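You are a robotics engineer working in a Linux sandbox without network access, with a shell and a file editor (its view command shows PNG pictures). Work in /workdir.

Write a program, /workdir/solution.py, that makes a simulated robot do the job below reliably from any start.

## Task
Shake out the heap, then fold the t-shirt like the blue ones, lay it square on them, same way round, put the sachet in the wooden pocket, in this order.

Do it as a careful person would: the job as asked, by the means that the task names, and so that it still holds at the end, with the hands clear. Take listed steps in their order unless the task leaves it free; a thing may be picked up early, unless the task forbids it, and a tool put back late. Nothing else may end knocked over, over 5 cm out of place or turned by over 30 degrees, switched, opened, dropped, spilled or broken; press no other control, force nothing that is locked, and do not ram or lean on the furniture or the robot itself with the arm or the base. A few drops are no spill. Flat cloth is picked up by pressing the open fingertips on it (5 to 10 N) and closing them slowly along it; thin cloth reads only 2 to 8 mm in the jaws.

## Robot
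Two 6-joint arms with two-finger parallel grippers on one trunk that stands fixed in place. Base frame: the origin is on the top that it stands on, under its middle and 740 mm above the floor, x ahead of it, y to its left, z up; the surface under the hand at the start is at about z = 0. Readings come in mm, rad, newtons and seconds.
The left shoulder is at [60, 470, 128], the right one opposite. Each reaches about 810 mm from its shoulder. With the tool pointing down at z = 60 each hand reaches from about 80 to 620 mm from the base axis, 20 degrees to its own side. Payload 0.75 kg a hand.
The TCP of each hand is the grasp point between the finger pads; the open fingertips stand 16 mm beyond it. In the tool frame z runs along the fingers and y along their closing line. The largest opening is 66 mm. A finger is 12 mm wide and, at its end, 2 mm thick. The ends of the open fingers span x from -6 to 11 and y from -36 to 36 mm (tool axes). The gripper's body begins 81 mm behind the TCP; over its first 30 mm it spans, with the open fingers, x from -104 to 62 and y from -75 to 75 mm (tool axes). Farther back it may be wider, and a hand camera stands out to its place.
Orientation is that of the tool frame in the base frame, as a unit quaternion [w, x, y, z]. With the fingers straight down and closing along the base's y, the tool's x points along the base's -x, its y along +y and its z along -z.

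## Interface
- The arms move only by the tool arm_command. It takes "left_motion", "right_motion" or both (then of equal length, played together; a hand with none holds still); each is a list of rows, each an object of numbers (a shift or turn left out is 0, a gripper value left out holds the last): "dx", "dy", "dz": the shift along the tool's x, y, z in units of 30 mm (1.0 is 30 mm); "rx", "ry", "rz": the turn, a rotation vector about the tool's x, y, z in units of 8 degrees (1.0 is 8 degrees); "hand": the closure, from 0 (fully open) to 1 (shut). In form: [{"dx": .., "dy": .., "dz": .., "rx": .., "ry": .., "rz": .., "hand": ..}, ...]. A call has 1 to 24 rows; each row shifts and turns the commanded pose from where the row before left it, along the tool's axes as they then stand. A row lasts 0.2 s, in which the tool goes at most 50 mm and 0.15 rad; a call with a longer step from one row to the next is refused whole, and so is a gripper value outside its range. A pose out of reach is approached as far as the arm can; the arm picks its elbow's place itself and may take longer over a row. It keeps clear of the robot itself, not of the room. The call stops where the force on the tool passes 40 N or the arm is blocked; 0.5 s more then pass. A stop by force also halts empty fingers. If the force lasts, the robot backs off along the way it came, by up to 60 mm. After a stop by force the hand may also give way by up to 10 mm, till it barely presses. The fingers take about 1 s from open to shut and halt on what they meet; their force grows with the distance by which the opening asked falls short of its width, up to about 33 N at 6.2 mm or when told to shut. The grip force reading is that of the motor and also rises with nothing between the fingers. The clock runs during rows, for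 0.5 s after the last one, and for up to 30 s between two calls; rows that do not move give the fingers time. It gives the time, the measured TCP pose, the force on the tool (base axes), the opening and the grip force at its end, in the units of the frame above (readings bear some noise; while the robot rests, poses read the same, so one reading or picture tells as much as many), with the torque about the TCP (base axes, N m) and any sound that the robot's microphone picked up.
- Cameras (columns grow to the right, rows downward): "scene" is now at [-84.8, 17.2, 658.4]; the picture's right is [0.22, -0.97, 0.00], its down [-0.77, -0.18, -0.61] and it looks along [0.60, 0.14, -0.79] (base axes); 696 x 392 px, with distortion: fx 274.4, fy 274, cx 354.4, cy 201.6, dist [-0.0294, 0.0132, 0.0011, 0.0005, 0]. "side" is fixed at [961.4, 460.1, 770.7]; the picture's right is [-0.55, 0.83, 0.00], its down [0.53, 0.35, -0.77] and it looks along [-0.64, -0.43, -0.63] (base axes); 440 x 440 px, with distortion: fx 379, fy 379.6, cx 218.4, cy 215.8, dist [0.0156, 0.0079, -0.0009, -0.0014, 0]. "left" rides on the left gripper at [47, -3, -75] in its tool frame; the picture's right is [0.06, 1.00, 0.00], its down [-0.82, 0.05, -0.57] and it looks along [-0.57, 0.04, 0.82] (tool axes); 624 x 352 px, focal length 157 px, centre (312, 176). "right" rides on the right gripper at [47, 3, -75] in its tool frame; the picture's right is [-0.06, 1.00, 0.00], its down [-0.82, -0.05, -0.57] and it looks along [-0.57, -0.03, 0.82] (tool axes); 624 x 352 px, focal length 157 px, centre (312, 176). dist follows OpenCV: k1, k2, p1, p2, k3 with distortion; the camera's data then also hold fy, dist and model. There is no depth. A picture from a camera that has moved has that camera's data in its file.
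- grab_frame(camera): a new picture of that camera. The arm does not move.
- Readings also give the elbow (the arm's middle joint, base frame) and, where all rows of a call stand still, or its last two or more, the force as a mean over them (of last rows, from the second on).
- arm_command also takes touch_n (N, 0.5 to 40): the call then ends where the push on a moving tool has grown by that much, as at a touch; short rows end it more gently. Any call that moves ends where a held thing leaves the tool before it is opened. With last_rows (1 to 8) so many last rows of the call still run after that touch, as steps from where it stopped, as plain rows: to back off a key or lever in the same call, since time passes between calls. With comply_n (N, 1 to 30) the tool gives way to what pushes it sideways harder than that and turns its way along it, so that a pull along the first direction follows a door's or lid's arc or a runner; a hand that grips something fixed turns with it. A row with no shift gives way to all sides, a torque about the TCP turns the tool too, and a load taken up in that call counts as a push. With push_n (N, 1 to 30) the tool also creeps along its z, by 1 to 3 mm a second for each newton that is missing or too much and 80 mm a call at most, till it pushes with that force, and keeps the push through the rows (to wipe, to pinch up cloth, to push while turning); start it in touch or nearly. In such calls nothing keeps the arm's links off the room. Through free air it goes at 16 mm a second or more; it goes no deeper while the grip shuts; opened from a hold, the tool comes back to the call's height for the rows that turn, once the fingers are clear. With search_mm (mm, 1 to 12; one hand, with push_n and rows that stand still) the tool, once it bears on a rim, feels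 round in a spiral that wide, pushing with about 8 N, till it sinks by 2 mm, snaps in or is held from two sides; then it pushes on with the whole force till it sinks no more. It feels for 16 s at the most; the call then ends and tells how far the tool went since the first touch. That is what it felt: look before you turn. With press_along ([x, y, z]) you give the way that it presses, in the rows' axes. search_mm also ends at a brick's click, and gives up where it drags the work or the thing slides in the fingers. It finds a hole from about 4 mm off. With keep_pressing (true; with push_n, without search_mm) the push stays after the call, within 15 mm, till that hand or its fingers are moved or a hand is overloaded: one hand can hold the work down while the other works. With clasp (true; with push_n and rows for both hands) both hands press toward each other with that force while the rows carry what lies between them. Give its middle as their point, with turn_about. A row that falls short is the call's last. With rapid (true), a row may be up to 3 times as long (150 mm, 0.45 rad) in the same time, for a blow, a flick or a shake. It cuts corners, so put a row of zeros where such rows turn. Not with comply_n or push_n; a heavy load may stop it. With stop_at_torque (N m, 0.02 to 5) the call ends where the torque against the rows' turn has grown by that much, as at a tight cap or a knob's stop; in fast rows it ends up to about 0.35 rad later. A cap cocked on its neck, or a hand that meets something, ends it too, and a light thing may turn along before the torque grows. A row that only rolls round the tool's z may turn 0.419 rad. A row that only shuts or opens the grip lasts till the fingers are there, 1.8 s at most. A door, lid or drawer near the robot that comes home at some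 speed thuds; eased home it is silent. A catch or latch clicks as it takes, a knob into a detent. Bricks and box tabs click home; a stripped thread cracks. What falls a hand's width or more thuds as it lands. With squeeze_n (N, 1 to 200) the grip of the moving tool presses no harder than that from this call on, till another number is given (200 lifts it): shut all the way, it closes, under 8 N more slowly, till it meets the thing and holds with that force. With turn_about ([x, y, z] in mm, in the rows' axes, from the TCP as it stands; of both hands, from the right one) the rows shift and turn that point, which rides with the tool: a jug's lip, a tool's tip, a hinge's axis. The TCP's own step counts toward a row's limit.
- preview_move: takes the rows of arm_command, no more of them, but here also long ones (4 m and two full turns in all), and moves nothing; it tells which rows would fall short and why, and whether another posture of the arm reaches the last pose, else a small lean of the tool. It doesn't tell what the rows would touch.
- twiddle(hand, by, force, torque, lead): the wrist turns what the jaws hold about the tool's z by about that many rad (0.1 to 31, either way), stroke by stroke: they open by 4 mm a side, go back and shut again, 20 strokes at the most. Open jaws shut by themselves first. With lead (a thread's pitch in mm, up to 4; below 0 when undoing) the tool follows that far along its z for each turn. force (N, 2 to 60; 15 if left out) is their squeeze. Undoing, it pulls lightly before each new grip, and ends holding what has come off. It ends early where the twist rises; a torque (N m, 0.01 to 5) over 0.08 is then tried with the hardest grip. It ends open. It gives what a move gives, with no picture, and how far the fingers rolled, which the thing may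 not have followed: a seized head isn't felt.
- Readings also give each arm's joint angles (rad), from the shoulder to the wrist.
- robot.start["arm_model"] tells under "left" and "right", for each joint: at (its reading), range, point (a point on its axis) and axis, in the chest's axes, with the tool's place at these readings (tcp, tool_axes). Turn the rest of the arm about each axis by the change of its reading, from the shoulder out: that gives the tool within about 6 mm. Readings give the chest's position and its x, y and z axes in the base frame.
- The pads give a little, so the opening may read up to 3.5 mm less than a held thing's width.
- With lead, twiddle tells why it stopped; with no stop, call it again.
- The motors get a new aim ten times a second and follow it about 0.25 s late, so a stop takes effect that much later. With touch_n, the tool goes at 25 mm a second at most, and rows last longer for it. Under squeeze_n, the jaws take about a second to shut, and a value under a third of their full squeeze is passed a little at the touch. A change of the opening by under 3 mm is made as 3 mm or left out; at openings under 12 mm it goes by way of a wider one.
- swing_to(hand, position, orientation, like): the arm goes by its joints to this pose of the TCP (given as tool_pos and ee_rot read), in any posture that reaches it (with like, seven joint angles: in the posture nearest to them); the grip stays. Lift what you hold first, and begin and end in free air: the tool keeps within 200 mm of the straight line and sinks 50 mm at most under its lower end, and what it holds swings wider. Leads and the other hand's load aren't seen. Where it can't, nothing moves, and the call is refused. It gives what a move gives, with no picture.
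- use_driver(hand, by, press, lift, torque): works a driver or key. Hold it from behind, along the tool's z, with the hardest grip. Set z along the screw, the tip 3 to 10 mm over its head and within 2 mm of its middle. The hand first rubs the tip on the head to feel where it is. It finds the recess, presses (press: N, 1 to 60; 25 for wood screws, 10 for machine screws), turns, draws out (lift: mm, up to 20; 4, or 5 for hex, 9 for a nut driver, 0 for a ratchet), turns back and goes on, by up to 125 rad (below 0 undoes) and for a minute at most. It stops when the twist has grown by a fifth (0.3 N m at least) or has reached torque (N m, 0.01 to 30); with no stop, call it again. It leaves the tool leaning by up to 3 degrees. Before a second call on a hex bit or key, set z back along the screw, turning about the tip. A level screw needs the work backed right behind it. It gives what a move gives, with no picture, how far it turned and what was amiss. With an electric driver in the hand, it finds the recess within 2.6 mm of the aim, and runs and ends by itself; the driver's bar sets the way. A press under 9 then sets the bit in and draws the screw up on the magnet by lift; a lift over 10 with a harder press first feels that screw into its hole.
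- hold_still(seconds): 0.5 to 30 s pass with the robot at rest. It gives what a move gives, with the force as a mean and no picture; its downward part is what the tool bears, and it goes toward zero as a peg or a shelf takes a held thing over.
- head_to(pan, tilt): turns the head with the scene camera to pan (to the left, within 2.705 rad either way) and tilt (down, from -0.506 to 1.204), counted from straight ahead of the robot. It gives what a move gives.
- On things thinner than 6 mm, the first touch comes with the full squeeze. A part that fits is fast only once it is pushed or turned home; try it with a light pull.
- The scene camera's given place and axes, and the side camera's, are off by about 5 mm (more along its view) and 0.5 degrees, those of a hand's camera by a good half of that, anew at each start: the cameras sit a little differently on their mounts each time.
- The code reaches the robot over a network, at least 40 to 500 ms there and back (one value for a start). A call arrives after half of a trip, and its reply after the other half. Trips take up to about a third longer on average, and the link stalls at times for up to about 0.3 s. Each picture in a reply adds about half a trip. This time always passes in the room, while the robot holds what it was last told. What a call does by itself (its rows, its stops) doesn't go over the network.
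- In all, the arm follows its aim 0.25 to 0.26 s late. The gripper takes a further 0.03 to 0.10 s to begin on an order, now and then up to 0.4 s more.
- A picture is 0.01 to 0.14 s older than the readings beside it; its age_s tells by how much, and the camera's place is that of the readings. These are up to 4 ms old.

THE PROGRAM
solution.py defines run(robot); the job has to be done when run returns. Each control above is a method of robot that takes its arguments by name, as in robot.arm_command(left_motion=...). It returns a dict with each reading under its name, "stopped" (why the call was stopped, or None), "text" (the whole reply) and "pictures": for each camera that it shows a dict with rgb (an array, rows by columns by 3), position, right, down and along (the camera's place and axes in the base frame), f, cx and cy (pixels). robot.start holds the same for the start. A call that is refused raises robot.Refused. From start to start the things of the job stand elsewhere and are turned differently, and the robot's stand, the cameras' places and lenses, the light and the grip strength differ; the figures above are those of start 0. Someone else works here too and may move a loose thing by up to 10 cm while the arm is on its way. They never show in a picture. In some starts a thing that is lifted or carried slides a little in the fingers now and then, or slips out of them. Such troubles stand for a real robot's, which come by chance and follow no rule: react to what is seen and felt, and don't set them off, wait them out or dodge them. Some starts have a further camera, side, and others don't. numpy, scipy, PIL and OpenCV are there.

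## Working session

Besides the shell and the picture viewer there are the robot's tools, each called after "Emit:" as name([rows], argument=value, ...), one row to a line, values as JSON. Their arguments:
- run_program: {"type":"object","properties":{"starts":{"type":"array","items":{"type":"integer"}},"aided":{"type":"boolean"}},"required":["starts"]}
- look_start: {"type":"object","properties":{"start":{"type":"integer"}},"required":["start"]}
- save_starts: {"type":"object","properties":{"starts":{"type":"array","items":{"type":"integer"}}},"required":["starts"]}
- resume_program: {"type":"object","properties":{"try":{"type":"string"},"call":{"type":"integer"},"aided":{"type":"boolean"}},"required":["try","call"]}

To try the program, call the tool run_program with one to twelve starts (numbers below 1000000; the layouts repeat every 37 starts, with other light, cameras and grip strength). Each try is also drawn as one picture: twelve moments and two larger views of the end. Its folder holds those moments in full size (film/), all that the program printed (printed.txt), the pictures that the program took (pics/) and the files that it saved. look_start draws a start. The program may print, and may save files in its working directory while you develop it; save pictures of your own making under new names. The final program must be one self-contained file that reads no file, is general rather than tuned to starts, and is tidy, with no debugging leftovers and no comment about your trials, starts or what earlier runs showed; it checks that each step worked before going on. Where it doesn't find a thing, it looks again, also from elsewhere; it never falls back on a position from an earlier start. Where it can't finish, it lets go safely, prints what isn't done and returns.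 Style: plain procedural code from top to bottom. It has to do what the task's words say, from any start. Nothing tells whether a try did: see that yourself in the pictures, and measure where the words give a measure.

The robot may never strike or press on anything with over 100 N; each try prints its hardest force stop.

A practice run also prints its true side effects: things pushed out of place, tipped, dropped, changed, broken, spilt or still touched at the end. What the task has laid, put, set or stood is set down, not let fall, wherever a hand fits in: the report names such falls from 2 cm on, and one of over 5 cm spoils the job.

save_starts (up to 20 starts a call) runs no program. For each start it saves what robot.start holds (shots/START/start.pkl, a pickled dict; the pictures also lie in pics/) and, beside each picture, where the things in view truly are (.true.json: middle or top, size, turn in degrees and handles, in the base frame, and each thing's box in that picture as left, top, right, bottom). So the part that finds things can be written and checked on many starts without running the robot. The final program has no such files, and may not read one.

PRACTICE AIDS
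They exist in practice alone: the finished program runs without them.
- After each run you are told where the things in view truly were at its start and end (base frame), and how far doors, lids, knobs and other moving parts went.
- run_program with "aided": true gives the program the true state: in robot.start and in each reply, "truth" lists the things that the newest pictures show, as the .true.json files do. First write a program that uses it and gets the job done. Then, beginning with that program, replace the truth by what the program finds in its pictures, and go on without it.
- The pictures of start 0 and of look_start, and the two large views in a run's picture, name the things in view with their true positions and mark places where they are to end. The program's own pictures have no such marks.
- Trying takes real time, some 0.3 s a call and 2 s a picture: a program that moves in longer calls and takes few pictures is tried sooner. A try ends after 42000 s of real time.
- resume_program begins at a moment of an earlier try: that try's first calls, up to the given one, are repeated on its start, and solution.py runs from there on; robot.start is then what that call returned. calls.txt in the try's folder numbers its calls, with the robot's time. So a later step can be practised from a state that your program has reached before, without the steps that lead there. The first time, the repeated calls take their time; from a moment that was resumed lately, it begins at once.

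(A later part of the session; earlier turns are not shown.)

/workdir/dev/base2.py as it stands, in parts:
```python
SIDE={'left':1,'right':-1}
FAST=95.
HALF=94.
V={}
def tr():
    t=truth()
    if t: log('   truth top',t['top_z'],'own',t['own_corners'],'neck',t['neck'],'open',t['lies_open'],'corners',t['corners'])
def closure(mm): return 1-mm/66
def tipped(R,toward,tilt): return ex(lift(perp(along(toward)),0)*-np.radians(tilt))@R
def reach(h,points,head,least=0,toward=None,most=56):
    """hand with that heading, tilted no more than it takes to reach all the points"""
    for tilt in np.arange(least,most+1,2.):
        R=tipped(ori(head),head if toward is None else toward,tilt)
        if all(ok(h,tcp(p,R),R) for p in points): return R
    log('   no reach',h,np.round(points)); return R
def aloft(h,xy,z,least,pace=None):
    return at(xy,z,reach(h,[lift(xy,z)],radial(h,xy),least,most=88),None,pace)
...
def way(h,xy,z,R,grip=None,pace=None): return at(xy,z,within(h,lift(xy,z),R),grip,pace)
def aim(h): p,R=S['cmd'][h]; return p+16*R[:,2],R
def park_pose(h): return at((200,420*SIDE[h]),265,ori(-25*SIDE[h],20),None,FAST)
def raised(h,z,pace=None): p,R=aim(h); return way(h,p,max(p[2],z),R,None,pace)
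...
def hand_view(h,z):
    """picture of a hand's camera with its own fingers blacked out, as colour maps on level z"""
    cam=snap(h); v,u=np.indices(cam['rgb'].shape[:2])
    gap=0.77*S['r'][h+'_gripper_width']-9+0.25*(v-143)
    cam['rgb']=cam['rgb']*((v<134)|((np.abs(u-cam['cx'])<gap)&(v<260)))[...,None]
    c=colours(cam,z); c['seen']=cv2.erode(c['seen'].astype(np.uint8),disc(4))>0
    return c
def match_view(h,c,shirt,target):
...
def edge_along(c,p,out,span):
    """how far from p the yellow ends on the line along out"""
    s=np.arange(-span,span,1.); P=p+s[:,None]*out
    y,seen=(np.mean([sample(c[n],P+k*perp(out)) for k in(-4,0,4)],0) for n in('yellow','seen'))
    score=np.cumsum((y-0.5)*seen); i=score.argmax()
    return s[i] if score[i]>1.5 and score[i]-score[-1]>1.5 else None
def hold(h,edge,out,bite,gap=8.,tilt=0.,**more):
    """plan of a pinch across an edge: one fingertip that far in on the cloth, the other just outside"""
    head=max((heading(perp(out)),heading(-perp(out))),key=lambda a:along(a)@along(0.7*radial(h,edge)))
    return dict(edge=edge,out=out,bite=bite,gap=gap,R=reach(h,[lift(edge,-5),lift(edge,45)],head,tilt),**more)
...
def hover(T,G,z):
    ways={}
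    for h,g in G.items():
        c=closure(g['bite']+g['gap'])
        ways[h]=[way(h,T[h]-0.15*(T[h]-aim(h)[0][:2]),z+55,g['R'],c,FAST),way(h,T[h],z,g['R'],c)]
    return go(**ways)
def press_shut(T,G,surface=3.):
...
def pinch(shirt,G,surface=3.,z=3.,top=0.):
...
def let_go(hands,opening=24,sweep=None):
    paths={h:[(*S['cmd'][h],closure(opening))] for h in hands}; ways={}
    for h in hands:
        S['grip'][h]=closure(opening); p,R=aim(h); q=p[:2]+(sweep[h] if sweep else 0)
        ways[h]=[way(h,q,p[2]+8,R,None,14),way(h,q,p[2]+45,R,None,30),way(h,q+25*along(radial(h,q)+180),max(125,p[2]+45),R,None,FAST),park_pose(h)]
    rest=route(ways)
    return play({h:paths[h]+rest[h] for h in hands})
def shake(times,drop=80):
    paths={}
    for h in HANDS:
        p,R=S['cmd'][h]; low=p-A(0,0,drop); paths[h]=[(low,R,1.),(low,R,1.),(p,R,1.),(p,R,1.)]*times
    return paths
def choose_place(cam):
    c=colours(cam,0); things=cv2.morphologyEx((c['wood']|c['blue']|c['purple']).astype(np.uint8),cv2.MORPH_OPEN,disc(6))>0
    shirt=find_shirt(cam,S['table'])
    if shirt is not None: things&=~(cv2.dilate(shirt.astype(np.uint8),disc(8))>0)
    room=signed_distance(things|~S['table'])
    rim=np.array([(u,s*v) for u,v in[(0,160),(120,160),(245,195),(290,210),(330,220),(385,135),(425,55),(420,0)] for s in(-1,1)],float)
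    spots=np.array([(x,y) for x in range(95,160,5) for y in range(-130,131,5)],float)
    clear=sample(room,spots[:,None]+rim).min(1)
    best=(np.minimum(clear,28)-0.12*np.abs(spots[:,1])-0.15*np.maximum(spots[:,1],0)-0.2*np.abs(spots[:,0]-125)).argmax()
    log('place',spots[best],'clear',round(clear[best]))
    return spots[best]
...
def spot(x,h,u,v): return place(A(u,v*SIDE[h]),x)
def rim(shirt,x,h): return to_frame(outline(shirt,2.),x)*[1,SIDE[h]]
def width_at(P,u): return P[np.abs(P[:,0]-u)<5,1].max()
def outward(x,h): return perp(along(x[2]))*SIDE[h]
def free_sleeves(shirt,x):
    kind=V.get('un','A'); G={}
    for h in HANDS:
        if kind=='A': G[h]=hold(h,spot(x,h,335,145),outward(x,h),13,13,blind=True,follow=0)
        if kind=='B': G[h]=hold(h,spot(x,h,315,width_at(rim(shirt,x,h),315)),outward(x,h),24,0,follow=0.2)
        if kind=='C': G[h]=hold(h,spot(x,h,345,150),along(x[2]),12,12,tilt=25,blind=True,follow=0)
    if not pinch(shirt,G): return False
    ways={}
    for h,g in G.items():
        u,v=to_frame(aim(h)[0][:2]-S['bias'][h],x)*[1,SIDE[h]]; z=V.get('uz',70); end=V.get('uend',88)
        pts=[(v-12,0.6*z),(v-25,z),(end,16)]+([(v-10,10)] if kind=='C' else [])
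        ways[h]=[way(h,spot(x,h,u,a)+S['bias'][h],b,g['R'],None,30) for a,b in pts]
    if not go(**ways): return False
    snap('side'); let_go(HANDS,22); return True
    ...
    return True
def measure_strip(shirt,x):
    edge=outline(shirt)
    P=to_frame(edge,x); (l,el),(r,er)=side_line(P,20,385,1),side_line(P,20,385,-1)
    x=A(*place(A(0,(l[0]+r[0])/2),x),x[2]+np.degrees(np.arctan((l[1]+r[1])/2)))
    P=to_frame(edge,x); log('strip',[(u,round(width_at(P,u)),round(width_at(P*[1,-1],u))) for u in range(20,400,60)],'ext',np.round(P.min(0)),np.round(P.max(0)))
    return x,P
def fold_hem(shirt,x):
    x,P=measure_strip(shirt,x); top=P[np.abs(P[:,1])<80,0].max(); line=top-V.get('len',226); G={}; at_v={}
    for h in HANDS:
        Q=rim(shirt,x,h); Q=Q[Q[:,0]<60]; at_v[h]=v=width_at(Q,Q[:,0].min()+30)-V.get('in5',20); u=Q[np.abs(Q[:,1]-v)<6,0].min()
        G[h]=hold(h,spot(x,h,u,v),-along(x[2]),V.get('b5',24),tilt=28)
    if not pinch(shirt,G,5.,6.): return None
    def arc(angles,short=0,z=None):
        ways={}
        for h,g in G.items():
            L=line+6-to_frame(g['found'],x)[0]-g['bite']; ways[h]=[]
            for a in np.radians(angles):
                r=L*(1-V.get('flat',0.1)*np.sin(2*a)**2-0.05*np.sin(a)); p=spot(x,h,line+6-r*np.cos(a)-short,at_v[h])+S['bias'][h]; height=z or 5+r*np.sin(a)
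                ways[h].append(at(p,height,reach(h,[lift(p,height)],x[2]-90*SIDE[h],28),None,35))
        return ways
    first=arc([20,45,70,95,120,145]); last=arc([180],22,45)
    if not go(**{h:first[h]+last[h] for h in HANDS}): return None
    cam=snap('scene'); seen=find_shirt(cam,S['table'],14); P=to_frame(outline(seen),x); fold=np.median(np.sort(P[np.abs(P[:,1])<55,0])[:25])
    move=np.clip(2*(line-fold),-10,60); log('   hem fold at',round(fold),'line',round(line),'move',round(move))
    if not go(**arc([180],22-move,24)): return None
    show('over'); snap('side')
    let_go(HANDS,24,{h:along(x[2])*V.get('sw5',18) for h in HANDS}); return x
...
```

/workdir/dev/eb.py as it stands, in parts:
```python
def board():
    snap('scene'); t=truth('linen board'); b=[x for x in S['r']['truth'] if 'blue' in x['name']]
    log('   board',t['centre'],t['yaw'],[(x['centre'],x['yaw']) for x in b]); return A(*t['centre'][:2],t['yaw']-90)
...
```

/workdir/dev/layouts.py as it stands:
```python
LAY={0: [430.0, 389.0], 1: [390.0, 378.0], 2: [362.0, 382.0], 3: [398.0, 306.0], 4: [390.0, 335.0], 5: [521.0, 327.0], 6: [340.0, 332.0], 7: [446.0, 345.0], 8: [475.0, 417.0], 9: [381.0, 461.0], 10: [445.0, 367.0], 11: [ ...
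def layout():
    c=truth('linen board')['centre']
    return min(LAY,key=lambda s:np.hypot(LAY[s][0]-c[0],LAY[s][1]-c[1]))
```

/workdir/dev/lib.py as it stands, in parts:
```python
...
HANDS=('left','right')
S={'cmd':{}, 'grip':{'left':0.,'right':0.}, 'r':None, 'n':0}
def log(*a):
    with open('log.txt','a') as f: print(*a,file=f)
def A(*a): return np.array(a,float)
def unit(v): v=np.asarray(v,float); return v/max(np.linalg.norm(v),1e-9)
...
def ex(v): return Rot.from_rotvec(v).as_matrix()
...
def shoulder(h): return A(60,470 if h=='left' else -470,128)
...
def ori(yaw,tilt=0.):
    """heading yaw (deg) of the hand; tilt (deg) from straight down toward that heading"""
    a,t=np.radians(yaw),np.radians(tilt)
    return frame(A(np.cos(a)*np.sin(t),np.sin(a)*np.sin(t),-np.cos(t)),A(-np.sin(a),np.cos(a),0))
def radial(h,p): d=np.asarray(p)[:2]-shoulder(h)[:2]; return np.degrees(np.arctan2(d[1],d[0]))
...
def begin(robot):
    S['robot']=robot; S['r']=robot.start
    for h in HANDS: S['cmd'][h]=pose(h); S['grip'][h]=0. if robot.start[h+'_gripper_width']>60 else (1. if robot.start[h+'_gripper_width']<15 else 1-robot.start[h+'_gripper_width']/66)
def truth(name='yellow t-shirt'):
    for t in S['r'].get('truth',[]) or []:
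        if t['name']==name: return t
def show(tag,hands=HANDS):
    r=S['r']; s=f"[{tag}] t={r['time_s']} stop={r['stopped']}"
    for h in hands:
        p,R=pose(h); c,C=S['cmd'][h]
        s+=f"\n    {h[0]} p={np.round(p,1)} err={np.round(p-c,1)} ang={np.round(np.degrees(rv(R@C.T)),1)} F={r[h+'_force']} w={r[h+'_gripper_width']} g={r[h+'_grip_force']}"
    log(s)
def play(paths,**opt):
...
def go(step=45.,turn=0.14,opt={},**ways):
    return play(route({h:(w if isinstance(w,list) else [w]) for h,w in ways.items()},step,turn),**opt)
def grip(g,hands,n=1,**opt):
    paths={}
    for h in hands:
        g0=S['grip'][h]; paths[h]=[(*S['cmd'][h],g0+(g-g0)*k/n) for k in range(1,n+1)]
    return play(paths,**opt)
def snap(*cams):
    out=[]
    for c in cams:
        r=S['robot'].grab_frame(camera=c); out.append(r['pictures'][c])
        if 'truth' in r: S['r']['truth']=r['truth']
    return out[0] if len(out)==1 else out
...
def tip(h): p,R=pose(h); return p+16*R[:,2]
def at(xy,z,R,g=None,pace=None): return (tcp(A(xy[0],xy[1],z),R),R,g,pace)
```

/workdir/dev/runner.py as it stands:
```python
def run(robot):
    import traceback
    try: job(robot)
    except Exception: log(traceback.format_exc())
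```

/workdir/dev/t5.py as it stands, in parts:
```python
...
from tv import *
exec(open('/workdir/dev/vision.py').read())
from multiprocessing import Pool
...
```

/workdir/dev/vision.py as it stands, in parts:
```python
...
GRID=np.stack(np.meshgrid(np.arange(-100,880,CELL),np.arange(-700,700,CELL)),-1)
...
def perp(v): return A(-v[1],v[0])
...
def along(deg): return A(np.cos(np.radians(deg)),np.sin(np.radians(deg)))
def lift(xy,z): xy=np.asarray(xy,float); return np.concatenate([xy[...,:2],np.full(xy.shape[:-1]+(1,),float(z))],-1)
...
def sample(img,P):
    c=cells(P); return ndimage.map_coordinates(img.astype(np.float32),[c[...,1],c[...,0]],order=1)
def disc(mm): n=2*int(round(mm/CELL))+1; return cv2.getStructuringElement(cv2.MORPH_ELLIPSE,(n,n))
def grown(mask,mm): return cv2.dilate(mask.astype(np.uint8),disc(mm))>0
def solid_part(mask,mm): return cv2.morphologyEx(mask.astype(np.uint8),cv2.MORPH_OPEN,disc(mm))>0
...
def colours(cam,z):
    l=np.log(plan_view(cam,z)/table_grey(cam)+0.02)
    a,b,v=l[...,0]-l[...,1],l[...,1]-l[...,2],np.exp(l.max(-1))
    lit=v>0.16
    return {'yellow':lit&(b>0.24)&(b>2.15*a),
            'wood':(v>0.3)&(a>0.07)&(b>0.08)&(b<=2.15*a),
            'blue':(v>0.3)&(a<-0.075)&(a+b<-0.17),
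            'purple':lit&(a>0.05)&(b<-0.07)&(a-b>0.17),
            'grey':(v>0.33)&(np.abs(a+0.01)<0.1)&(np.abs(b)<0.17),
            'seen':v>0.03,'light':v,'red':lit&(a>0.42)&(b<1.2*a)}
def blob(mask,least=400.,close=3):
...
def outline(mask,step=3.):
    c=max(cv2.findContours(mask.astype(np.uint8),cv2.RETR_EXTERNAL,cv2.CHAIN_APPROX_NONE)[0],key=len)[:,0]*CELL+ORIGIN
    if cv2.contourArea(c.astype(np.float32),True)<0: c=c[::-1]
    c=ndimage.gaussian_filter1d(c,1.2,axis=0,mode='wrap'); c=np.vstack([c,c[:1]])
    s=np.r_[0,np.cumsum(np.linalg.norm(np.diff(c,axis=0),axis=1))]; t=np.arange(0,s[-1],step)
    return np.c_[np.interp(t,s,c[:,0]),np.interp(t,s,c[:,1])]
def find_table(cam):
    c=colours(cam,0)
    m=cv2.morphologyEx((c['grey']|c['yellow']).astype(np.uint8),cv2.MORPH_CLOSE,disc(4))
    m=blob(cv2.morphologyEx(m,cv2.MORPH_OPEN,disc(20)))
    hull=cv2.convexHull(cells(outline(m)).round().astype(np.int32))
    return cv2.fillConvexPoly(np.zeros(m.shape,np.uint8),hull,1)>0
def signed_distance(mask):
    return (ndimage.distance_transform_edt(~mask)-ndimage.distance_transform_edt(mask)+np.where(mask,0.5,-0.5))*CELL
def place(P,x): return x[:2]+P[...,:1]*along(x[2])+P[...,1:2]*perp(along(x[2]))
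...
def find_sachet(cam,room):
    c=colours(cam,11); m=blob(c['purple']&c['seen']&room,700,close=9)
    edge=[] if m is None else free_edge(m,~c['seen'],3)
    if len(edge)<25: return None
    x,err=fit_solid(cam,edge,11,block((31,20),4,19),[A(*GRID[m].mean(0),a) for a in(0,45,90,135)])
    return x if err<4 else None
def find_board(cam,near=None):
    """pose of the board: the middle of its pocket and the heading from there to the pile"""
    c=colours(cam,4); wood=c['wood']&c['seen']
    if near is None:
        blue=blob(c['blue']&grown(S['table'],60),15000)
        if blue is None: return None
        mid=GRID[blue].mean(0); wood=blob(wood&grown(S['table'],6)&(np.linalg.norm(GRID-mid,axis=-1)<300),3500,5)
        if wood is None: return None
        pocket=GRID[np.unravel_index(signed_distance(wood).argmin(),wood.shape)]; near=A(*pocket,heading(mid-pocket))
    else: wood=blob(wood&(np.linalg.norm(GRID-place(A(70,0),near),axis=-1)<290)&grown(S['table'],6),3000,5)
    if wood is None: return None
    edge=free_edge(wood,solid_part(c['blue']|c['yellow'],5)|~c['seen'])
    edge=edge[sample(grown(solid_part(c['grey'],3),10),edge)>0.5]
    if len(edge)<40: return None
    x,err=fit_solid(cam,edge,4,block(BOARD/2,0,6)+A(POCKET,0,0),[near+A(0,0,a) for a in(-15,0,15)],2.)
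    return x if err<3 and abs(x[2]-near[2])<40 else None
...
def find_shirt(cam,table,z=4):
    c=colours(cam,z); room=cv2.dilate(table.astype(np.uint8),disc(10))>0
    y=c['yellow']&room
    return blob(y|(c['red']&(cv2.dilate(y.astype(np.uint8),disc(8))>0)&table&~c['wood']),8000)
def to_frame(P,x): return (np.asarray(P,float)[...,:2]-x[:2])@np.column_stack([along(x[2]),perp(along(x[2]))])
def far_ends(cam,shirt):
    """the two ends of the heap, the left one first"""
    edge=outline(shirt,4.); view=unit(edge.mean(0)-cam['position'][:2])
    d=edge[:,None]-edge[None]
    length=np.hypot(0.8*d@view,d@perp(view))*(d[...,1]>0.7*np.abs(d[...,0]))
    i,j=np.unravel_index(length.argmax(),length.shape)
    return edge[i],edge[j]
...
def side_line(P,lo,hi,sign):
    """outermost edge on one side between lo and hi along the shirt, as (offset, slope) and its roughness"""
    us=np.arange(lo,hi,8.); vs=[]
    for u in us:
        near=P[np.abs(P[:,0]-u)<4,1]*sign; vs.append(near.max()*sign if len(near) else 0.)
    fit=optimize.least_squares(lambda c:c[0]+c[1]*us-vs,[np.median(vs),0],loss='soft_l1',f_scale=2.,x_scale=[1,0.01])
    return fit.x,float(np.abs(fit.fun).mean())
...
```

View /workdir/view/a.png

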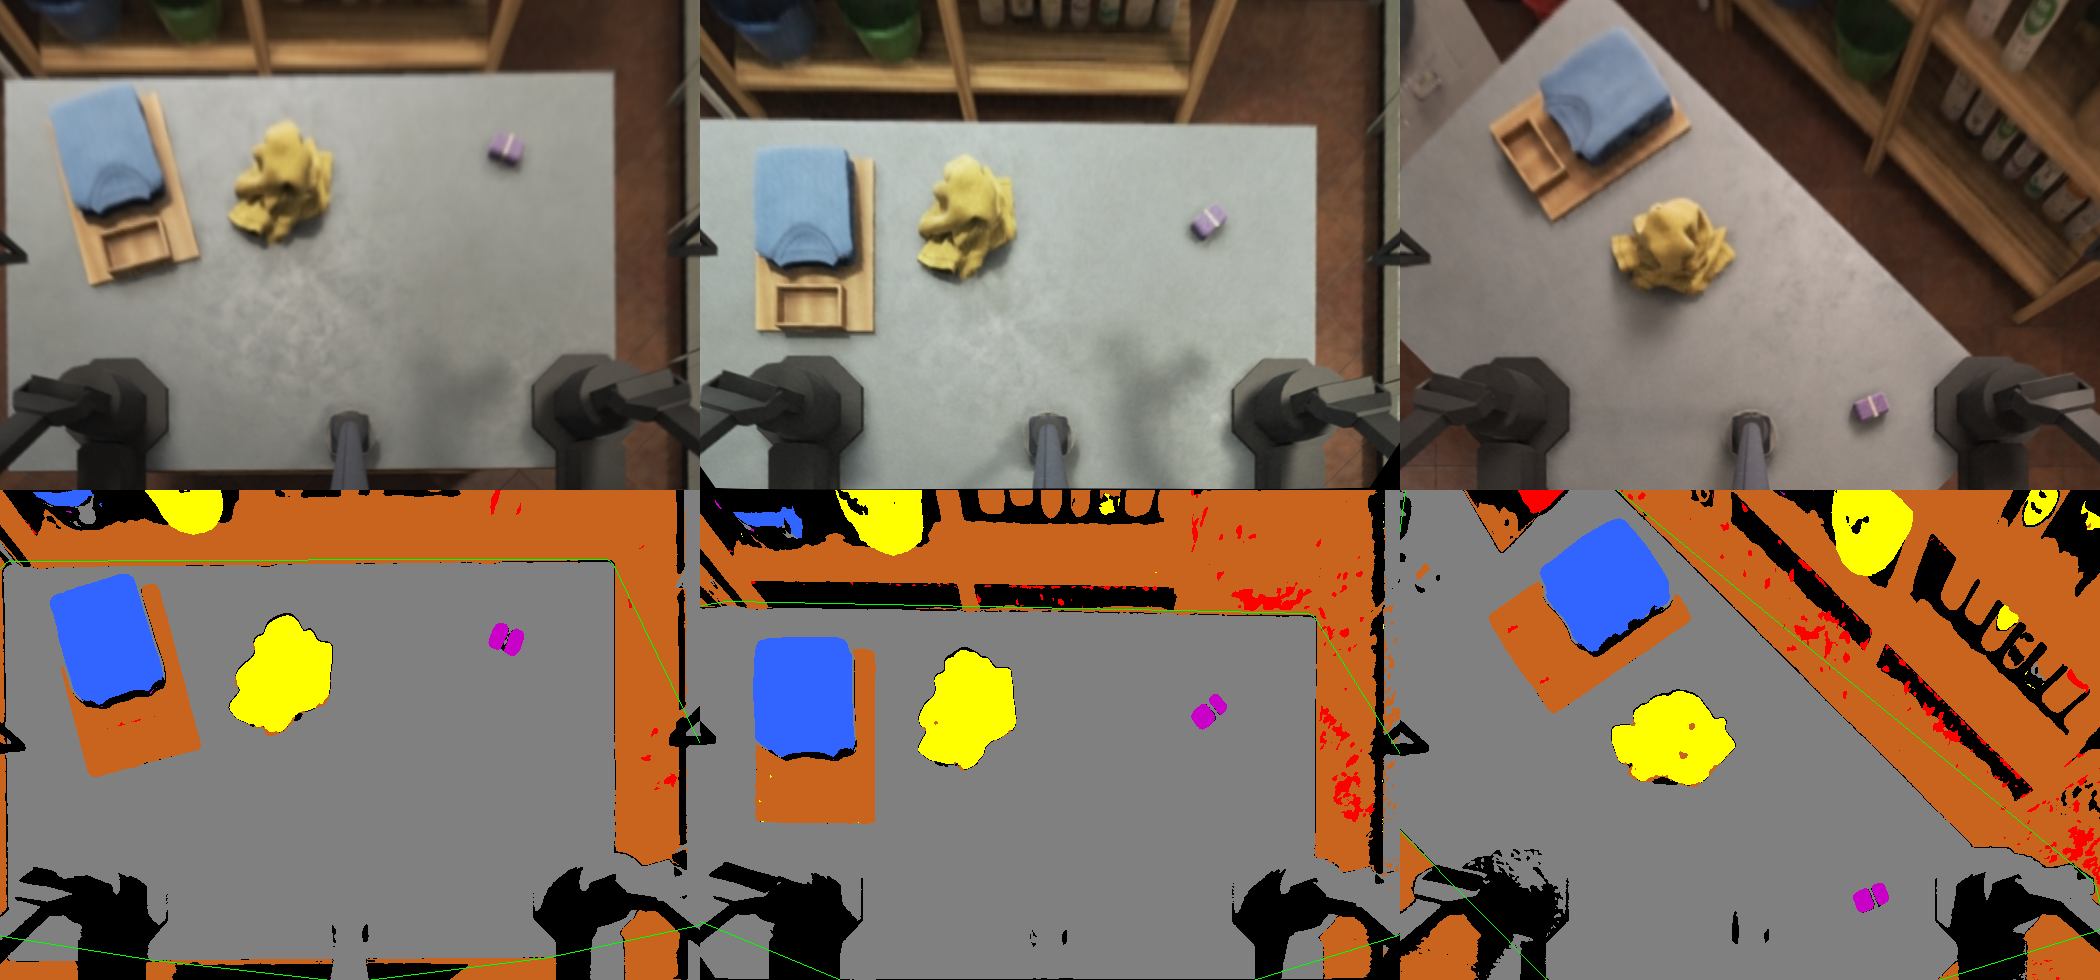

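```bash
cd /workdir && python3 - <<'E'
s=open('/workdir/dev/vision.py').read()
s=s.replace("""    m=cv2.morphologyEx((c['grey']|c['yellow']).astype(np.uint8),cv2.MORPH_CLOSE,disc(4))
""","""    arms=(GRID[...,0]<240)&(np.abs(GRID[...,1])>380)
    m=cv2.morphologyEx(((c['grey']|c['yellow'])&~arms).astype(np.uint8),cv2.MORPH_CLOSE,disc(4))
""")
open('/workdir/dev/vision.py','w').write(s)
b=open('/workdir/dev/base2.py').read()
head=b[:b.index('def choose_place')]
def cut(a,z): return b[b.index('def '+a):b.index('def '+z)]
open('/workdir/dev/base3.py','w').write(head+cut('spot','free_sleeves')+cut('measure_strip','fold_hem'))
E
cat > dev/task3.py <<'E'
def leaning(h,R,x,tilt): return tipped(R,x[2]-90*SIDE[h],tilt)
def choose_place(cam,rim,x_best,xs):
    c=colours(cam,0); things=solid_part(c['wood']|c['blue']|c['purple'],6)
    shirt=find_shirt(cam,S['table'])
    if shirt is not None: things&=~grown(shirt,8)
    room=signed_distance(things|~S['table']); rim=np.array([(u,s*v) for u,v in rim for s in(-1,1)],float)
    spots=np.array([(x,y) for x in xs for y in range(-130,131,5)],float)
    clear=sample(room,spots[:,None]+rim).min(1)
    best=(np.minimum(clear,24)-0.15*np.abs(spots[:,1]+35)-0.2*np.abs(spots[:,0]-x_best)).argmax()
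    log('place',spots[best],'clear',round(clear[best]))
    return spots[best]
def spread_heap(cam,shirt):
    x1,yc=choose_place(cam,[(0,235),(40,215),(90,165),(200,165),(325,165)],165,range(135,200,5))
    a,b=far_ends(cam,shirt); out=unit(a-b); ends={'left':a,'right':b}
    T={h:ends[h]-SIDE[h]*out*12 for h in HANDS}
    G={h:dict(out=out,bite=18,gap=18,follow=0,R=reach(h,[lift(T[h],0),lift(T[h],110)],radial(h,T[h]),24)) for h in HANDS}
    hover(T,G,70)
    for h in HANDS:
        c=hand_view(h,5); deep=-signed_distance(c['yellow']|~c['seen'])
        P=GRID[(deep>=10)&c['yellow']&c['seen']&(np.linalg.norm(GRID-T[h],axis=-1)<55)]
        if len(P): T[h]=P[(P@out*SIDE[h]-0.35*np.linalg.norm(P-T[h],axis=1)).argmax()]
    if not press_shut(T,G): return False
    half=185; side=lambda h,x:A(x,yc+SIDE[h]*half)
    if not go(**{h:[raised(h,90),aloft(h,(side(h,380)+T[h])/2,290,40),aloft(h,side(h,380),450,55)] for h in HANDS}): return False
    while half<220:
        pull=S['r']['right_force'][1]-S['r']['left_force'][1]; log('   half',half,'pull',round(pull,1))
        if pull>7: break
        half+=18
        if not go(**{h:aloft(h,side(h,380),450,55) for h in HANDS}): return False
    half-=4
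    if not play(shake(2)): return False
    if not go(**{h:[aloft(h,side(h,x1+390),375,55),aloft(h,side(h,x1+240),240,40),aloft(h,side(h,x1),20,20)] for h in HANDS}): return False
    let_go(HANDS,34); return True
def lay_from_hem(cam,shirt,a,b):
    x0,yc=choose_place(cam,[(0,160),(120,160),(245,195),(290,215),(330,230),(385,135),(425,55),(420,0)],125,range(95,160,5))
    t=unit(b-a); u=perp(t); ends=dict(zip(HANDS,sorted([(a,-t),(b,t)],key=lambda e:-e[0][1]))); across=V.get('s2','across')=='across'
    if across: G={h:hold(h,p+14*u,o,V.get('b2',18),side=-u,inset=14,follow=0.45) for h,(p,o) in ends.items()}
    else: G={h:hold(h,p-14*o,-u,V.get('b2',18),tilt=15,side=o,inset=14) for h,(p,o) in ends.items()}
    if not pinch(shirt,G): return False
    half=np.linalg.norm(aim('left')[0]-aim('right')[0])/2+V.get('tense',2); log('   half',half)
    side=lambda h,x:A(x,yc+SIDE[h]*half)+S['bias'][h]*[1,0]
    if not go(**{h:[raised(h,70),aloft(h,side(h,np.clip(a[0],320,460)),330,50),aloft(h,side(h,460),535,72)] for h in HANDS}): return False
    if V.get('n2',1) and not play(shake(V.get('n2',1))): return False
    show('shaken'); snap('side')
    end={h:reach(h,[lift(side(h,x0+14),0)],0,0) if across else reach(h,[lift(side(h,x0+14),0)],-90*SIDE[h],15) for h in HANDS}
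    if not go(**{h:[aloft(h,side(h,590),440,65),aloft(h,side(h,400),290,45),way(h,side(h,x0+90),70,end[h]),at(side(h,x0+14),5,end[h],None,30)] for h in HANDS}): return False
    show('laid'); let_go(HANDS,22,{h:(A(0,SIDE[h]*14) if across else A(-14,0)) for h in HANDS}); return True
def turn_over(h,x,u,L,line,R,top):
    """carry the pinched edge, L from the fold, over it; then move it on until the fold lies on the line"""
    b=S['bias'][h]; k=V.get('k',0.93); pivot=line+5; short=16
    pts=[(pivot+k*L*np.cos(a),4+k*L*np.sin(a)) for a in np.radians([40,70,105,135])]+[(pivot-L+short,top+8)]
    if not go(**{h:[way(h,spot(x,h,u,a)+b,z,R,None,28) for a,z in pts]}): return False
    v=pts[-1][0]; c=hand_view(h,10)
    seen=[edge_along(c,spot(x,h,u+du,line+12)+b,outward(x,h),45) for du in(0,-8,-16)]; seen=[d+12 for d in seen if d is not None]
    move=np.clip(2*np.median(seen),-10,60) if seen else short
    log('   fold',h,'L',round(L),'beyond the line',seen,'move',move)
    if not go(**{h:way(h,spot(x,h,u,v-move)+b,top,R,None,15)}): return False
    return let_go([h],22,{h:-outward(x,h)*V.get('sw3',18)})
def fold_sides(shirt,x,U,bite,line,tops,hands=HANDS):
    G={}; L={}
    for h in hands:
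        v=width_at(rim(shirt,x,h),U[h]); G[h]=hold(h,spot(x,h,U[h],v),outward(x,h),bite); log('side',h,round(U[h]),round(v))
    if not pinch(shirt,G): return False
    for h in hands: L[h]=to_frame(G[h]['found'],x)[1]*SIDE[h]-bite-line-5
    if len(hands)>1 and not go(right=way('right',spot(x,'right',U['right'],line+5+0.96*L['right'])+S['bias']['right'],4+0.25*L['right'],leaning('right',G['right']['R'],x,25),None,28)): return False
    return all(turn_over(h,x,U[h],L[h],line,G[h]['R'],top) for h,top in zip(hands,tops))
def fold_corners(shirt,x):
    hands=[h for h in HANDS if width_at(rim(shirt,x,h),V.get('cu',60))>115]
    return not hands or fold_sides(shirt,x,{h:V.get('cu',60) for h in hands},V.get('b4',16),V.get('l4',90),(8,8),hands)
def fold_sleeves(shirt,x):
    U={}
    for h in HANDS:
        P=rim(shirt,x,h); P=P[(P[:,0]>255)&(P[:,0]<365)]; U[h]=np.clip(P[P[:,1].argmax(),0]-V.get('su',14),285,330)
    return fold_sides(shirt,x,U,V.get('b3',17),HALF,(9,13))
def fold_hem(shirt,x):
    x,P=measure_strip(shirt,x); top=P[np.abs(P[:,1])<80,0].max(); line=top-V.get('len',224); G={}; at_v={}
    for h in HANDS:
        Q=rim(shirt,x,h); Q=Q[Q[:,0]<70]; at_v[h]=v=np.clip(width_at(Q,Q[:,0].min()+25)-V.get('in5',20),58,85); u=Q[np.abs(Q[:,1]-v)<6,0].min()
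        G[h]=hold(h,spot(x,h,u,v),-along(x[2]),V.get('b5',22),tilt=28)
    if not pinch(shirt,G,5.,6.): return None
    def arc(angles,short=0,z=None):
        ways={}
        for h,g in G.items():
            L=line+6-to_frame(g['found'],x)[0]-g['bite']; ways[h]=[]
            for a in np.radians(angles):
                r=L*(1-0.1*np.sin(2*a)**2-0.05*np.sin(a)); p=spot(x,h,line+6-r*np.cos(a)-short,at_v[h])+S['bias'][h]; height=z or 5+r*np.sin(a)
                ways[h].append(at(p,height,reach(h,[lift(p,height)],x[2]-90*SIDE[h],28),None,35))
        return ways
    first=arc([20,45,70,95,120,145]); last=arc([180],22,45)
    if not go(**{h:first[h]+last[h] for h in HANDS}): return None
    cam=snap('scene'); seen=find_shirt(cam,S['table'],14); P=to_frame(outline(seen),x); fold=np.median(np.sort(P[np.abs(P[:,1])<55,0])[:25])
    move=np.clip(2*(line-fold),-10,60); log('   hem fold at',round(fold),'line',round(line),'move',round(move))
    if not go(**arc([180],22-move,22)): return None
    let_go(HANDS,24,{h:along(x[2])*18 for h in HANDS}); return x
def board_rim(n=8):
    k=np.linspace(-1,1,n); e=np.ones(n)
    return np.vstack([np.c_[k,e],np.c_[k,-e],np.c_[e,k],np.c_[-e,k]])*BOARD/2+A(POCKET,0)
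def work_pose(board,packet):
    """a free place for the board, at which both hands reach the pile"""
    clear=signed_distance(packet); table=-signed_distance(S['table']); rim=board_rim(); best=None
    corner=GRID[packet][(GRID[packet]@A(-1,1)).argmax()]
    for a in range(-50,11,5):
        spots=np.array([(x,y) for x in range(120,330,10) for y in range(100,460,10)],float); turned=lambda P:spots[:,None]+place(np.atleast_2d(P),A(0,0,a))
        P=turned(rim); short=lambda d,least:np.maximum(least-d.min(1),0)
        cost=6*(short(sample(clear,P),24)+short(sample(table,P),-10)+short(np.linalg.norm(P-shoulder('left')[:2],axis=-1),135)+short(np.linalg.norm(P,axis=-1),80))
        cost+=3*short(np.linalg.norm(P-corner,axis=-1),45)+3*short(turned(A(PILE_AHEAD-160,-80))[...,0],180)
        far=np.linalg.norm(turned(A(PILE_AHEAD+105,-80))[:,0]-shoulder('right')[:2],axis=-1)
        cost+=np.maximum(far-680,0)+0.04*np.linalg.norm(spots-board[:2],axis=1)+0.3*abs(a-board[2])+0.4*abs(a+10)
        i=cost.argmin()
        if best is None or cost[i]<best[0]: best=(cost[i],A(*spots[i],a),far[i])
    log('work pose',best); return best[1]
def board_truth():
    t=truth('wooden pocket')
    if t: log('   true board',t['top'],t['yaw']-90)
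def slide_board(board,goal):
    """take the board by the side wall of its pocket and slide it to goal"""
    h='left'; wall=A(-4,V.get('wall',61)); R=reach(h,[lift(place(wall,board),10)],board[2]); opening=closure(44)
    p=place(wall,board)+S['bias'][h]*0.5
    if not go(left=[way(h,p,150,R,opening,FAST),way(h,p,52,R)]): return False
    seen=find_board(hand_view(h,None),board); log('   board',np.round(board,1),'by hand',seen if seen is None else np.round(seen,1))
    if seen is None: seen=board
    R=reach(h,[lift(place(wall,seen),10)],seen[2]); p=place(wall,seen); lag=np.clip(tip(h)-aim(h)[0],-8,8)
    if not go(left=[at(p-0.6*lag[:2],36,R),at(p-0.6*lag[:2],14-lag[2],R,None,15)]): return False
    grip(1.,[h],5,squeeze_n=40); show('wall',[h])
    if not 3<S['r']['left_gripper_width']<13: return False
    start=aim(h)[0]; z=start[2]+V.get('relief',3); now=board; to=goal.copy()
    for attempt in range(3):
        ways=[]
        for k in(0.25,0.5,0.75,1):
            x=now+k*(to-now); ways.append(way(h,start[:2]+place(wall,x)-place(wall,board),z,ex(A(0,0,np.radians(x[2]-board[2])))@R,None,18))
        if not go(turn=0.05,left=ways): return False
        show('slid',[h]); found=find_board(snap('scene'),goal); log('   at',found,'goal',goal,'torque',S['r']['left_torque']); board_truth()
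        if found is None or(np.linalg.norm(found[:2]-goal[:2])<8 and abs(found[2]-goal[2])<3.5): break
        now,to=to,to+np.clip(goal-found,[-25,-25,-12],[25,25,12])
    grip(closure(26),[h],2); p,R=aim(h)
    return go(left=[way(h,p,60,R,None,25),way(h,p,170,R,None,FAST),park_pose(h)])
def on_pile(cam,pile):
    """how the yellow shirt lies on the pile: its collar end and far end, its middle at both, its width"""
    P=to_frame(outline(find_shirt(cam,S['table'],PILE_TOP+12)),pile); collar=np.percentile(P[np.abs(P[:,1])<75,0],2); far=np.median(np.sort(P[np.abs(P[:,1])<45,0])[-25:])
    (l,_),(r,_)=side_line(P,collar+45,far-25,1),side_line(P,collar+45,far-25,-1); mid=(l+r)/2
    return dict(collar=collar,far=far,near_v=mid[0]-90*mid[1],far_v=mid[0]+100*mid[1],width=l[0]-r[0])
def lay_on_pile(cam,x,pile):
    shirt=find_shirt(cam,S['table'],14)
    P=to_frame(outline(shirt),x); top=P[np.abs(P[:,1])<80,0].max(); G={}; side=V.get('g6','fold')=='side'
    u0=np.median(np.sort(P[np.abs(P[:,1])<50,0])[:20])
    for h in HANDS:
        Q=rim(shirt,x,h); v=width_at(Q,u0+28); u=Q[np.abs(Q[:,1]-v+22)<6,0].min()
        if side:
            G[h]=hold(h,spot(x,h,u+V.get('in6',18),v),outward(x,h),V.get('b6',20),follow=0.45); G[h]['R']=leaning(h,G[h]['R'],x,12)
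        else: G[h]=hold(h,spot(x,h,u,v-V.get('in6',18)),-along(x[2]),V.get('b6',26),tilt=12 if h=='left' else 36)
        log('packet',h,'length',round(top-u),'half',round(v))
    if not pinch(shirt,G,5.,12.,12.): return False
    bias=dict(S['bias']); start={h:aim(h)[0][:2] for h in HANDS}; half=np.linalg.norm(start['left']-start['right'])/2+V.get('t6',2)
    inset=V.get('in6',18) if side else 10; hang=top-u0-inset; end=min(top-u0,229)/2-inset+V.get('e6',0); pace=V.get('p6',30)
    R={h:ex(A(0,0,np.radians(pile[2]-x[2])))@G[h]['R'] for h in HANDS}
    def both(*points):
        return {h:[way(h,place(A(u,SIDE[h]*half+v),pile)+bias[h],PILE_TOP+z,R[h],None,speed) for u,v,z,speed in points] for h in HANDS}
    rise={h:[way(h,start[h]+8*along(x[2]),45,G[h]['R']),way(h,start[h]+V.get('up',60)*along(x[2]),hang+25,G[h]['R']),way(h,start[h]+V.get('up',60)*along(x[2]),PILE_TOP+hang+30,G[h]['R'])] for h in HANDS}
    if not go(step=35,**rise): return False
    snap('side'); near=far=0.; back=end-hang
    for attempt in range(3):
        if not go(**both((back-40,near,hang+25,35),(back-34,near,hang-16,pace),(back+15,near,hang-24,pace),(back+0.5*hang,(near+far)/2,0.5*hang+4,pace),(end-35,far,45,pace),(end-8,far,22,15))): return False
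        show('laid'); m=on_pile(snap('scene'),pile); log('   on pile',{k:round(v,1) for k,v in m.items()}); tr()
        if attempt==0: snap('side')
        late=m['collar']+min(top-u0,229)/2; far-=np.clip(m['far_v'],-25,25)
        if attempt==2 or(abs(m['near_v'])<8 and late<7): break
        if not go(**both((end-45,far,50,pace),(back+0.5*hang,near,0.5*hang+15,35),(back,near,hang+25,35))): return False
        near-=np.clip(m['near_v'],-30,30)
        if late>0: end-=late+2; back=end-hang
    if not go(**both((end-8-np.clip(late,-25,0),far,V.get('z6',9),12))): return False
    show('set'); let_go(HANDS,V.get('r6',30),{h:(outward(pile,h)*10 if side else along(pile[2])*V.get('sw6',14)) for h in HANDS}); return True
def take_sachet(h,x,level):
    head=max((x[2]+k*180 for k in(-1,0,1)),key=lambda a:along(a)@along(0.6*radial(h,x[:2]))); p=x[:2]+22*along(head)
    R=reach(h,[lift(p,0),lift(p,60)],head)
    if not go(**{h:[way(h,p,150,R,0.,FAST),way(h,p,level+62,R)]}): return False
    cam=hand_view(h,None); seen=find_sachet(cam,np.linalg.norm(GRID-x[:2],axis=-1)<140); log('   sachet',np.round(x),'by hand',seen if seen is None else np.round(seen),truth('sachet'))
    if seen is None: return False
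    p=seen[:2]; R=reach(h,[lift(p,0),lift(p,60)],head+(seen[2]-head+90)%180-90)
    if not go(**{h:at(p,level+34,R)}): return False
    lag=np.clip(tip(h)-aim(h)[0],-9,9)
    if not go(**{h:at(p-lag[:2],level+7-lag[2],R,None,16)}): return False
    grip(1.,[h],2,squeeze_n=9); show('sachet',[h]); S['held']=tip(h)[2]-level
    return 30<S['r'][h+'_gripper_width']<50
def set_down(h,p,R,level):
    if not go(**{h:way(h,p,level+S['held']+12,R,None,14)}): return False
    lag=tip(h)-aim(h)[0]; go(**{h:way(h,p,level+S['held']-lag[2]-2,R,None,7)}); show('set down',[h])
    grip(closure(S['r'][h+'_gripper_width']+12),[h],3); p,R=aim(h)
    return go(**{h:[way(h,p,p[2]+35,R,None,20),way(h,p,160,R,None,FAST),park_pose(h)]})
def put_in_pocket(board):
    h='left'; R=reach(h,[lift(board[:2],10)],board[2]-90); p,Q=aim(h); z=S['held']+40
    if not go(left=[way(h,p,z-22,Q,None,15),way(h,place(A(-5,-185),board),z-10,R),way(h,place(A(-5,-140),board),z,R),way(h,place(A(-5,45),board),z,R)],step=36): return False
    seen=find_board(hand_view(h,None),board); log('   pocket',np.round(board,1),'by hand',seen if seen is None else np.round(seen,1)); board_truth()
    if seen is None: seen=board
    R=reach(h,[lift(seen[:2],10)],seen[2]-90)
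    if not go(left=way(h,seen[:2],z-4,R,None,20)): return False
    return set_down(h,seen[:2]-np.clip(tip(h)[:2]-aim(h)[0][:2],-8,8),R,8)
def stow_sachet(board):
    for attempt in range(6):
        cam=snap('scene'); x=find_sachet(cam,grown(S['table'],10)); found=find_board(cam,board); board=board if found is None else found
        if x is None: return False
        u,v=to_frame(x,board); log('sachet',np.round(x),'in pocket frame',round(u),round(v),truth('sachet'))
        if abs(u)<20 and abs(v)<40: return True
        h='left' if np.linalg.norm(x[:2]-shoulder('left')[:2])<570 else 'right'
        if take_sachet(h,x,6 if -45<u<60 and abs(v)<115 else 0):
            p,Q=aim(h); R=ori(0); spot=A(265,15)
            if put_in_pocket(board) if h=='left' else go(step=36,right=[way(h,p,p[2]+16,Q,None,15),way(h,spot,p[2]+16,R)]) and set_down(h,spot,R,0): continue
        show('failed'); let_go([h],66)
    return False
E
python3 - <<'E'
b=open('/workdir/dev/base3.py').read()
b=b.replace("""    c=colours(cam,z); c['seen']=cv2.erode(c['seen'].astype(np.uint8),disc(4))>0
    return c""","""    return cam if z is None else colours(cam,z)""")
open('/workdir/dev/base3.py','w').write(b)
v=open('/workdir/dev/vision.py').read()
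v=v.replace("'seen':v>0.03,","'seen':~grown(v<=0.03,4),")
v=v.replace("solid_part(c['blue']|c['yellow'],5)|~c['seen']","solid_part(c['blue']|c['yellow']|c['purple'],5)|~c['seen']")
open('/workdir/dev/vision.py','w').write(v)
E
cat > dev/job_s.py <<'E'
def job(robot):
    begin(robot); S['bias']={h:np.zeros(2) for h in HANDS}
    L=layout(); V.update({17:dict(relief=0),4:dict(wall=-61),6:dict(relief=6),27:dict(wall=-61,relief=6),20:dict(relief=0),21:dict(relief=-3)}.get(L,{})); log('layout',L,V)
    go(**{h:park_pose(h) for h in HANDS}); head(0,1.0)
    cam=snap('scene'); S['table']=find_table(cam); home=find_board(cam); board_truth()
    heap=find_shirt(cam,S['table']); packet=(np.abs(GRID[...,0]-435)<112)&(np.abs(GRID[...,1]+35)<100)
    goal=work_pose(home,packet if L!=30 else heap)
    log('ok',slide_board(home,goal)); cam=snap('scene'); board=find_board(cam,goal); log('board',board); board_truth(); snap('side')
    log('ok',slide_board(board,home)); cam=snap('scene'); board=find_board(cam,home); log('board',board,'home',home); board_truth()
    log('stowed',stow_sachet(board)); snap('side')
E
dev/mk.sh dev/layouts.py dev/vision.py dev/base3.py dev/task3.py dev/job_s.py dev/runner.py; cat dev/fake.py; cat dev/dry.py
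```

```text
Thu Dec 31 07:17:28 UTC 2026
"""dry run of solution.py on an ideal robot (no cloth): checks row limits, syntax, counts time"""
import sys, pickle, json, numpy as np, importlib.util, copy
from scipy.spatial.transform import Rotation as Rot
class Fake:
    class Refused(Exception): pass
    def __init__(s,n,tr=None):
        s.start=pickle.load(open(f'/workdir/shots/{n}/start.pkl','rb')); s.start['truth']=json.load(open(f'/workdir/shots/{n}/pics/000_scene.true.json'))['things']
        s.st={k:v for k,v in s.start.items() if k!='pictures'}; s.t=0; s.n=0; s.tr=tr
    def rep(s):
        s.n+=1; s.st['time_s']=round(s.t,1); r=copy.deepcopy(s.st); r['pictures']={}; return r
    def arm_command(s,left_motion=None,right_motion=None,**o):
        k=3 if o.get('rapid') else 1; n=0
        if left_motion and right_motion: assert len(left_motion)==len(right_motion)
        for h,rows in (('left',left_motion),('right',right_motion)):
            if not rows: continue
            assert 1<=len(rows)<=24; n=len(rows)
            p=np.array(s.st[h+'_tool_pos'],float); q=s.st[h+'_ee_rot']; R=Rot.from_quat([*q[1:],q[0]])
            for r in rows:
                d=np.array([r.get(a,0) for a in('dx','dy','dz')])*30; w=np.radians(np.array([r.get(a,0) for a in('rx','ry','rz')])*8)
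                assert np.linalg.norm(d)<=50*k+1e-6,(h,d); assert np.linalg.norm(w)<=0.15*k+1e-6 or (abs(w[2])<0.419 and np.linalg.norm(w[:2])+np.linalg.norm(d)<1e-9),(h,w)
                p=p+R.apply(d); R=R*Rot.from_rotvec(w)
                if 'hand' in r: assert 0<=r['hand']<=1; s.st[h+'_gripper_width']=max(5.,66*(1-r['hand']))
            q=R.as_quat(); s.st[h+'_tool_pos']=list(p); s.st[h+'_ee_rot']=[q[3],*q[:3]]
        s.t+=0.2*n+0.7; return s.rep()
    def head_to(s,pan,tilt): s.t+=1.2; return s.rep()
    def hold_still(s,seconds): s.t+=seconds; return s.rep()
    def swing_to(s,hand,position,orientation,like=None):
        s.st[hand+'_tool_pos']=list(position); s.st[hand+'_ee_rot']=list(orientation); s.t+=3; return s.rep()
    def grab_frame(s,camera):
        s.t+=0.4; r={'pictures':{camera:s.start['pictures'][camera]},'stopped':None,'truth':s.st['truth']}; return r
if __name__=='__main__':
    for n in sys.argv[1:]:
        spec=importlib.util.spec_from_file_location('sol','/workdir/solution.py'); m=importlib.util.module_from_spec(spec); spec.loader.exec_module(m)
        f=Fake(int(n)); m.show=lambda t:None; m.run(f); print('start',n,'time',round(f.t,1),'calls',f.n)
import sys; sys.path.insert(0,'/workdir/dev')
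from fake import *
from tv import load
import cv2
for n in map(int,sys.argv[1:]):
    spec=importlib.util.spec_from_file_location('sol','/workdir/solution.py'); m=importlib.util.module_from_spec(spec); spec.loader.exec_module(m)
    f=Fake(n); f.st['text']=''; m.show=lambda *t:None; m.log=print; m.begin(f); m.S['bias']={h:np.zeros(2) for h in m.HANDS}; m.V.update(m.VAR.get(n,{})); m.tr=lambda:None
    m.match_view=lambda *a:np.zeros(2); m.edge_along=lambda *a:None
    cam=load(f'/workdir/runs/007_start{n}/pics/003_scene.png'); m.S['table']=m.find_table(cam); m.S['place']=m.choose_place(cam)
    m.go(**{h:m.park_pose(h) for h in m.HANDS}); T=[]
    m.spread_heap(cam,m.find_shirt(cam,m.S['table'])); T.append(f.t)
    def mask(half,x): poly=half+[(a,-b) for a,b in half[::-1]]; return cv2.fillPoly(np.zeros(m.GRID.shape[:2],np.uint8),[m.cells(m.place(np.array(poly,float),x)).round().astype(np.int32)],1)>0
    x=m.A(*m.S['place'],0); sh=mask([(0,158),(248,158),(245,195),(330,190),(385,135),(425,55),(412,0)],x); h=m.find_hem(sh)
    m.lay_from_hem(sh,h[1],h[2]); T.append(f.t)
    if m.V.get('un')!='-': m.free_sleeves(sh,x)
    T.append(f.t); m.fold_sleeves(sh,x); T.append(f.t)
    m.fold_corners(mask([(0,155),(300,94),(400,94),(425,55)],x),x); T.append(f.t)
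    pk=mask([(196,94),(400,94),(425,55)],x); m.find_shirt=lambda *a:pk
    m.fold_hem(mask([(0,94),(400,94),(425,55)],x),x); T.append(f.t)
    p=[t for t in f.start['truth'] if t['name']=='folded blue t-shirt'][0]
    m.carry(cam,x,m.A(*p['centre'][:2],p['yaw']-90))
    print('start',n,'times',np.round(T+[f.t]),'calls',f.n)
```

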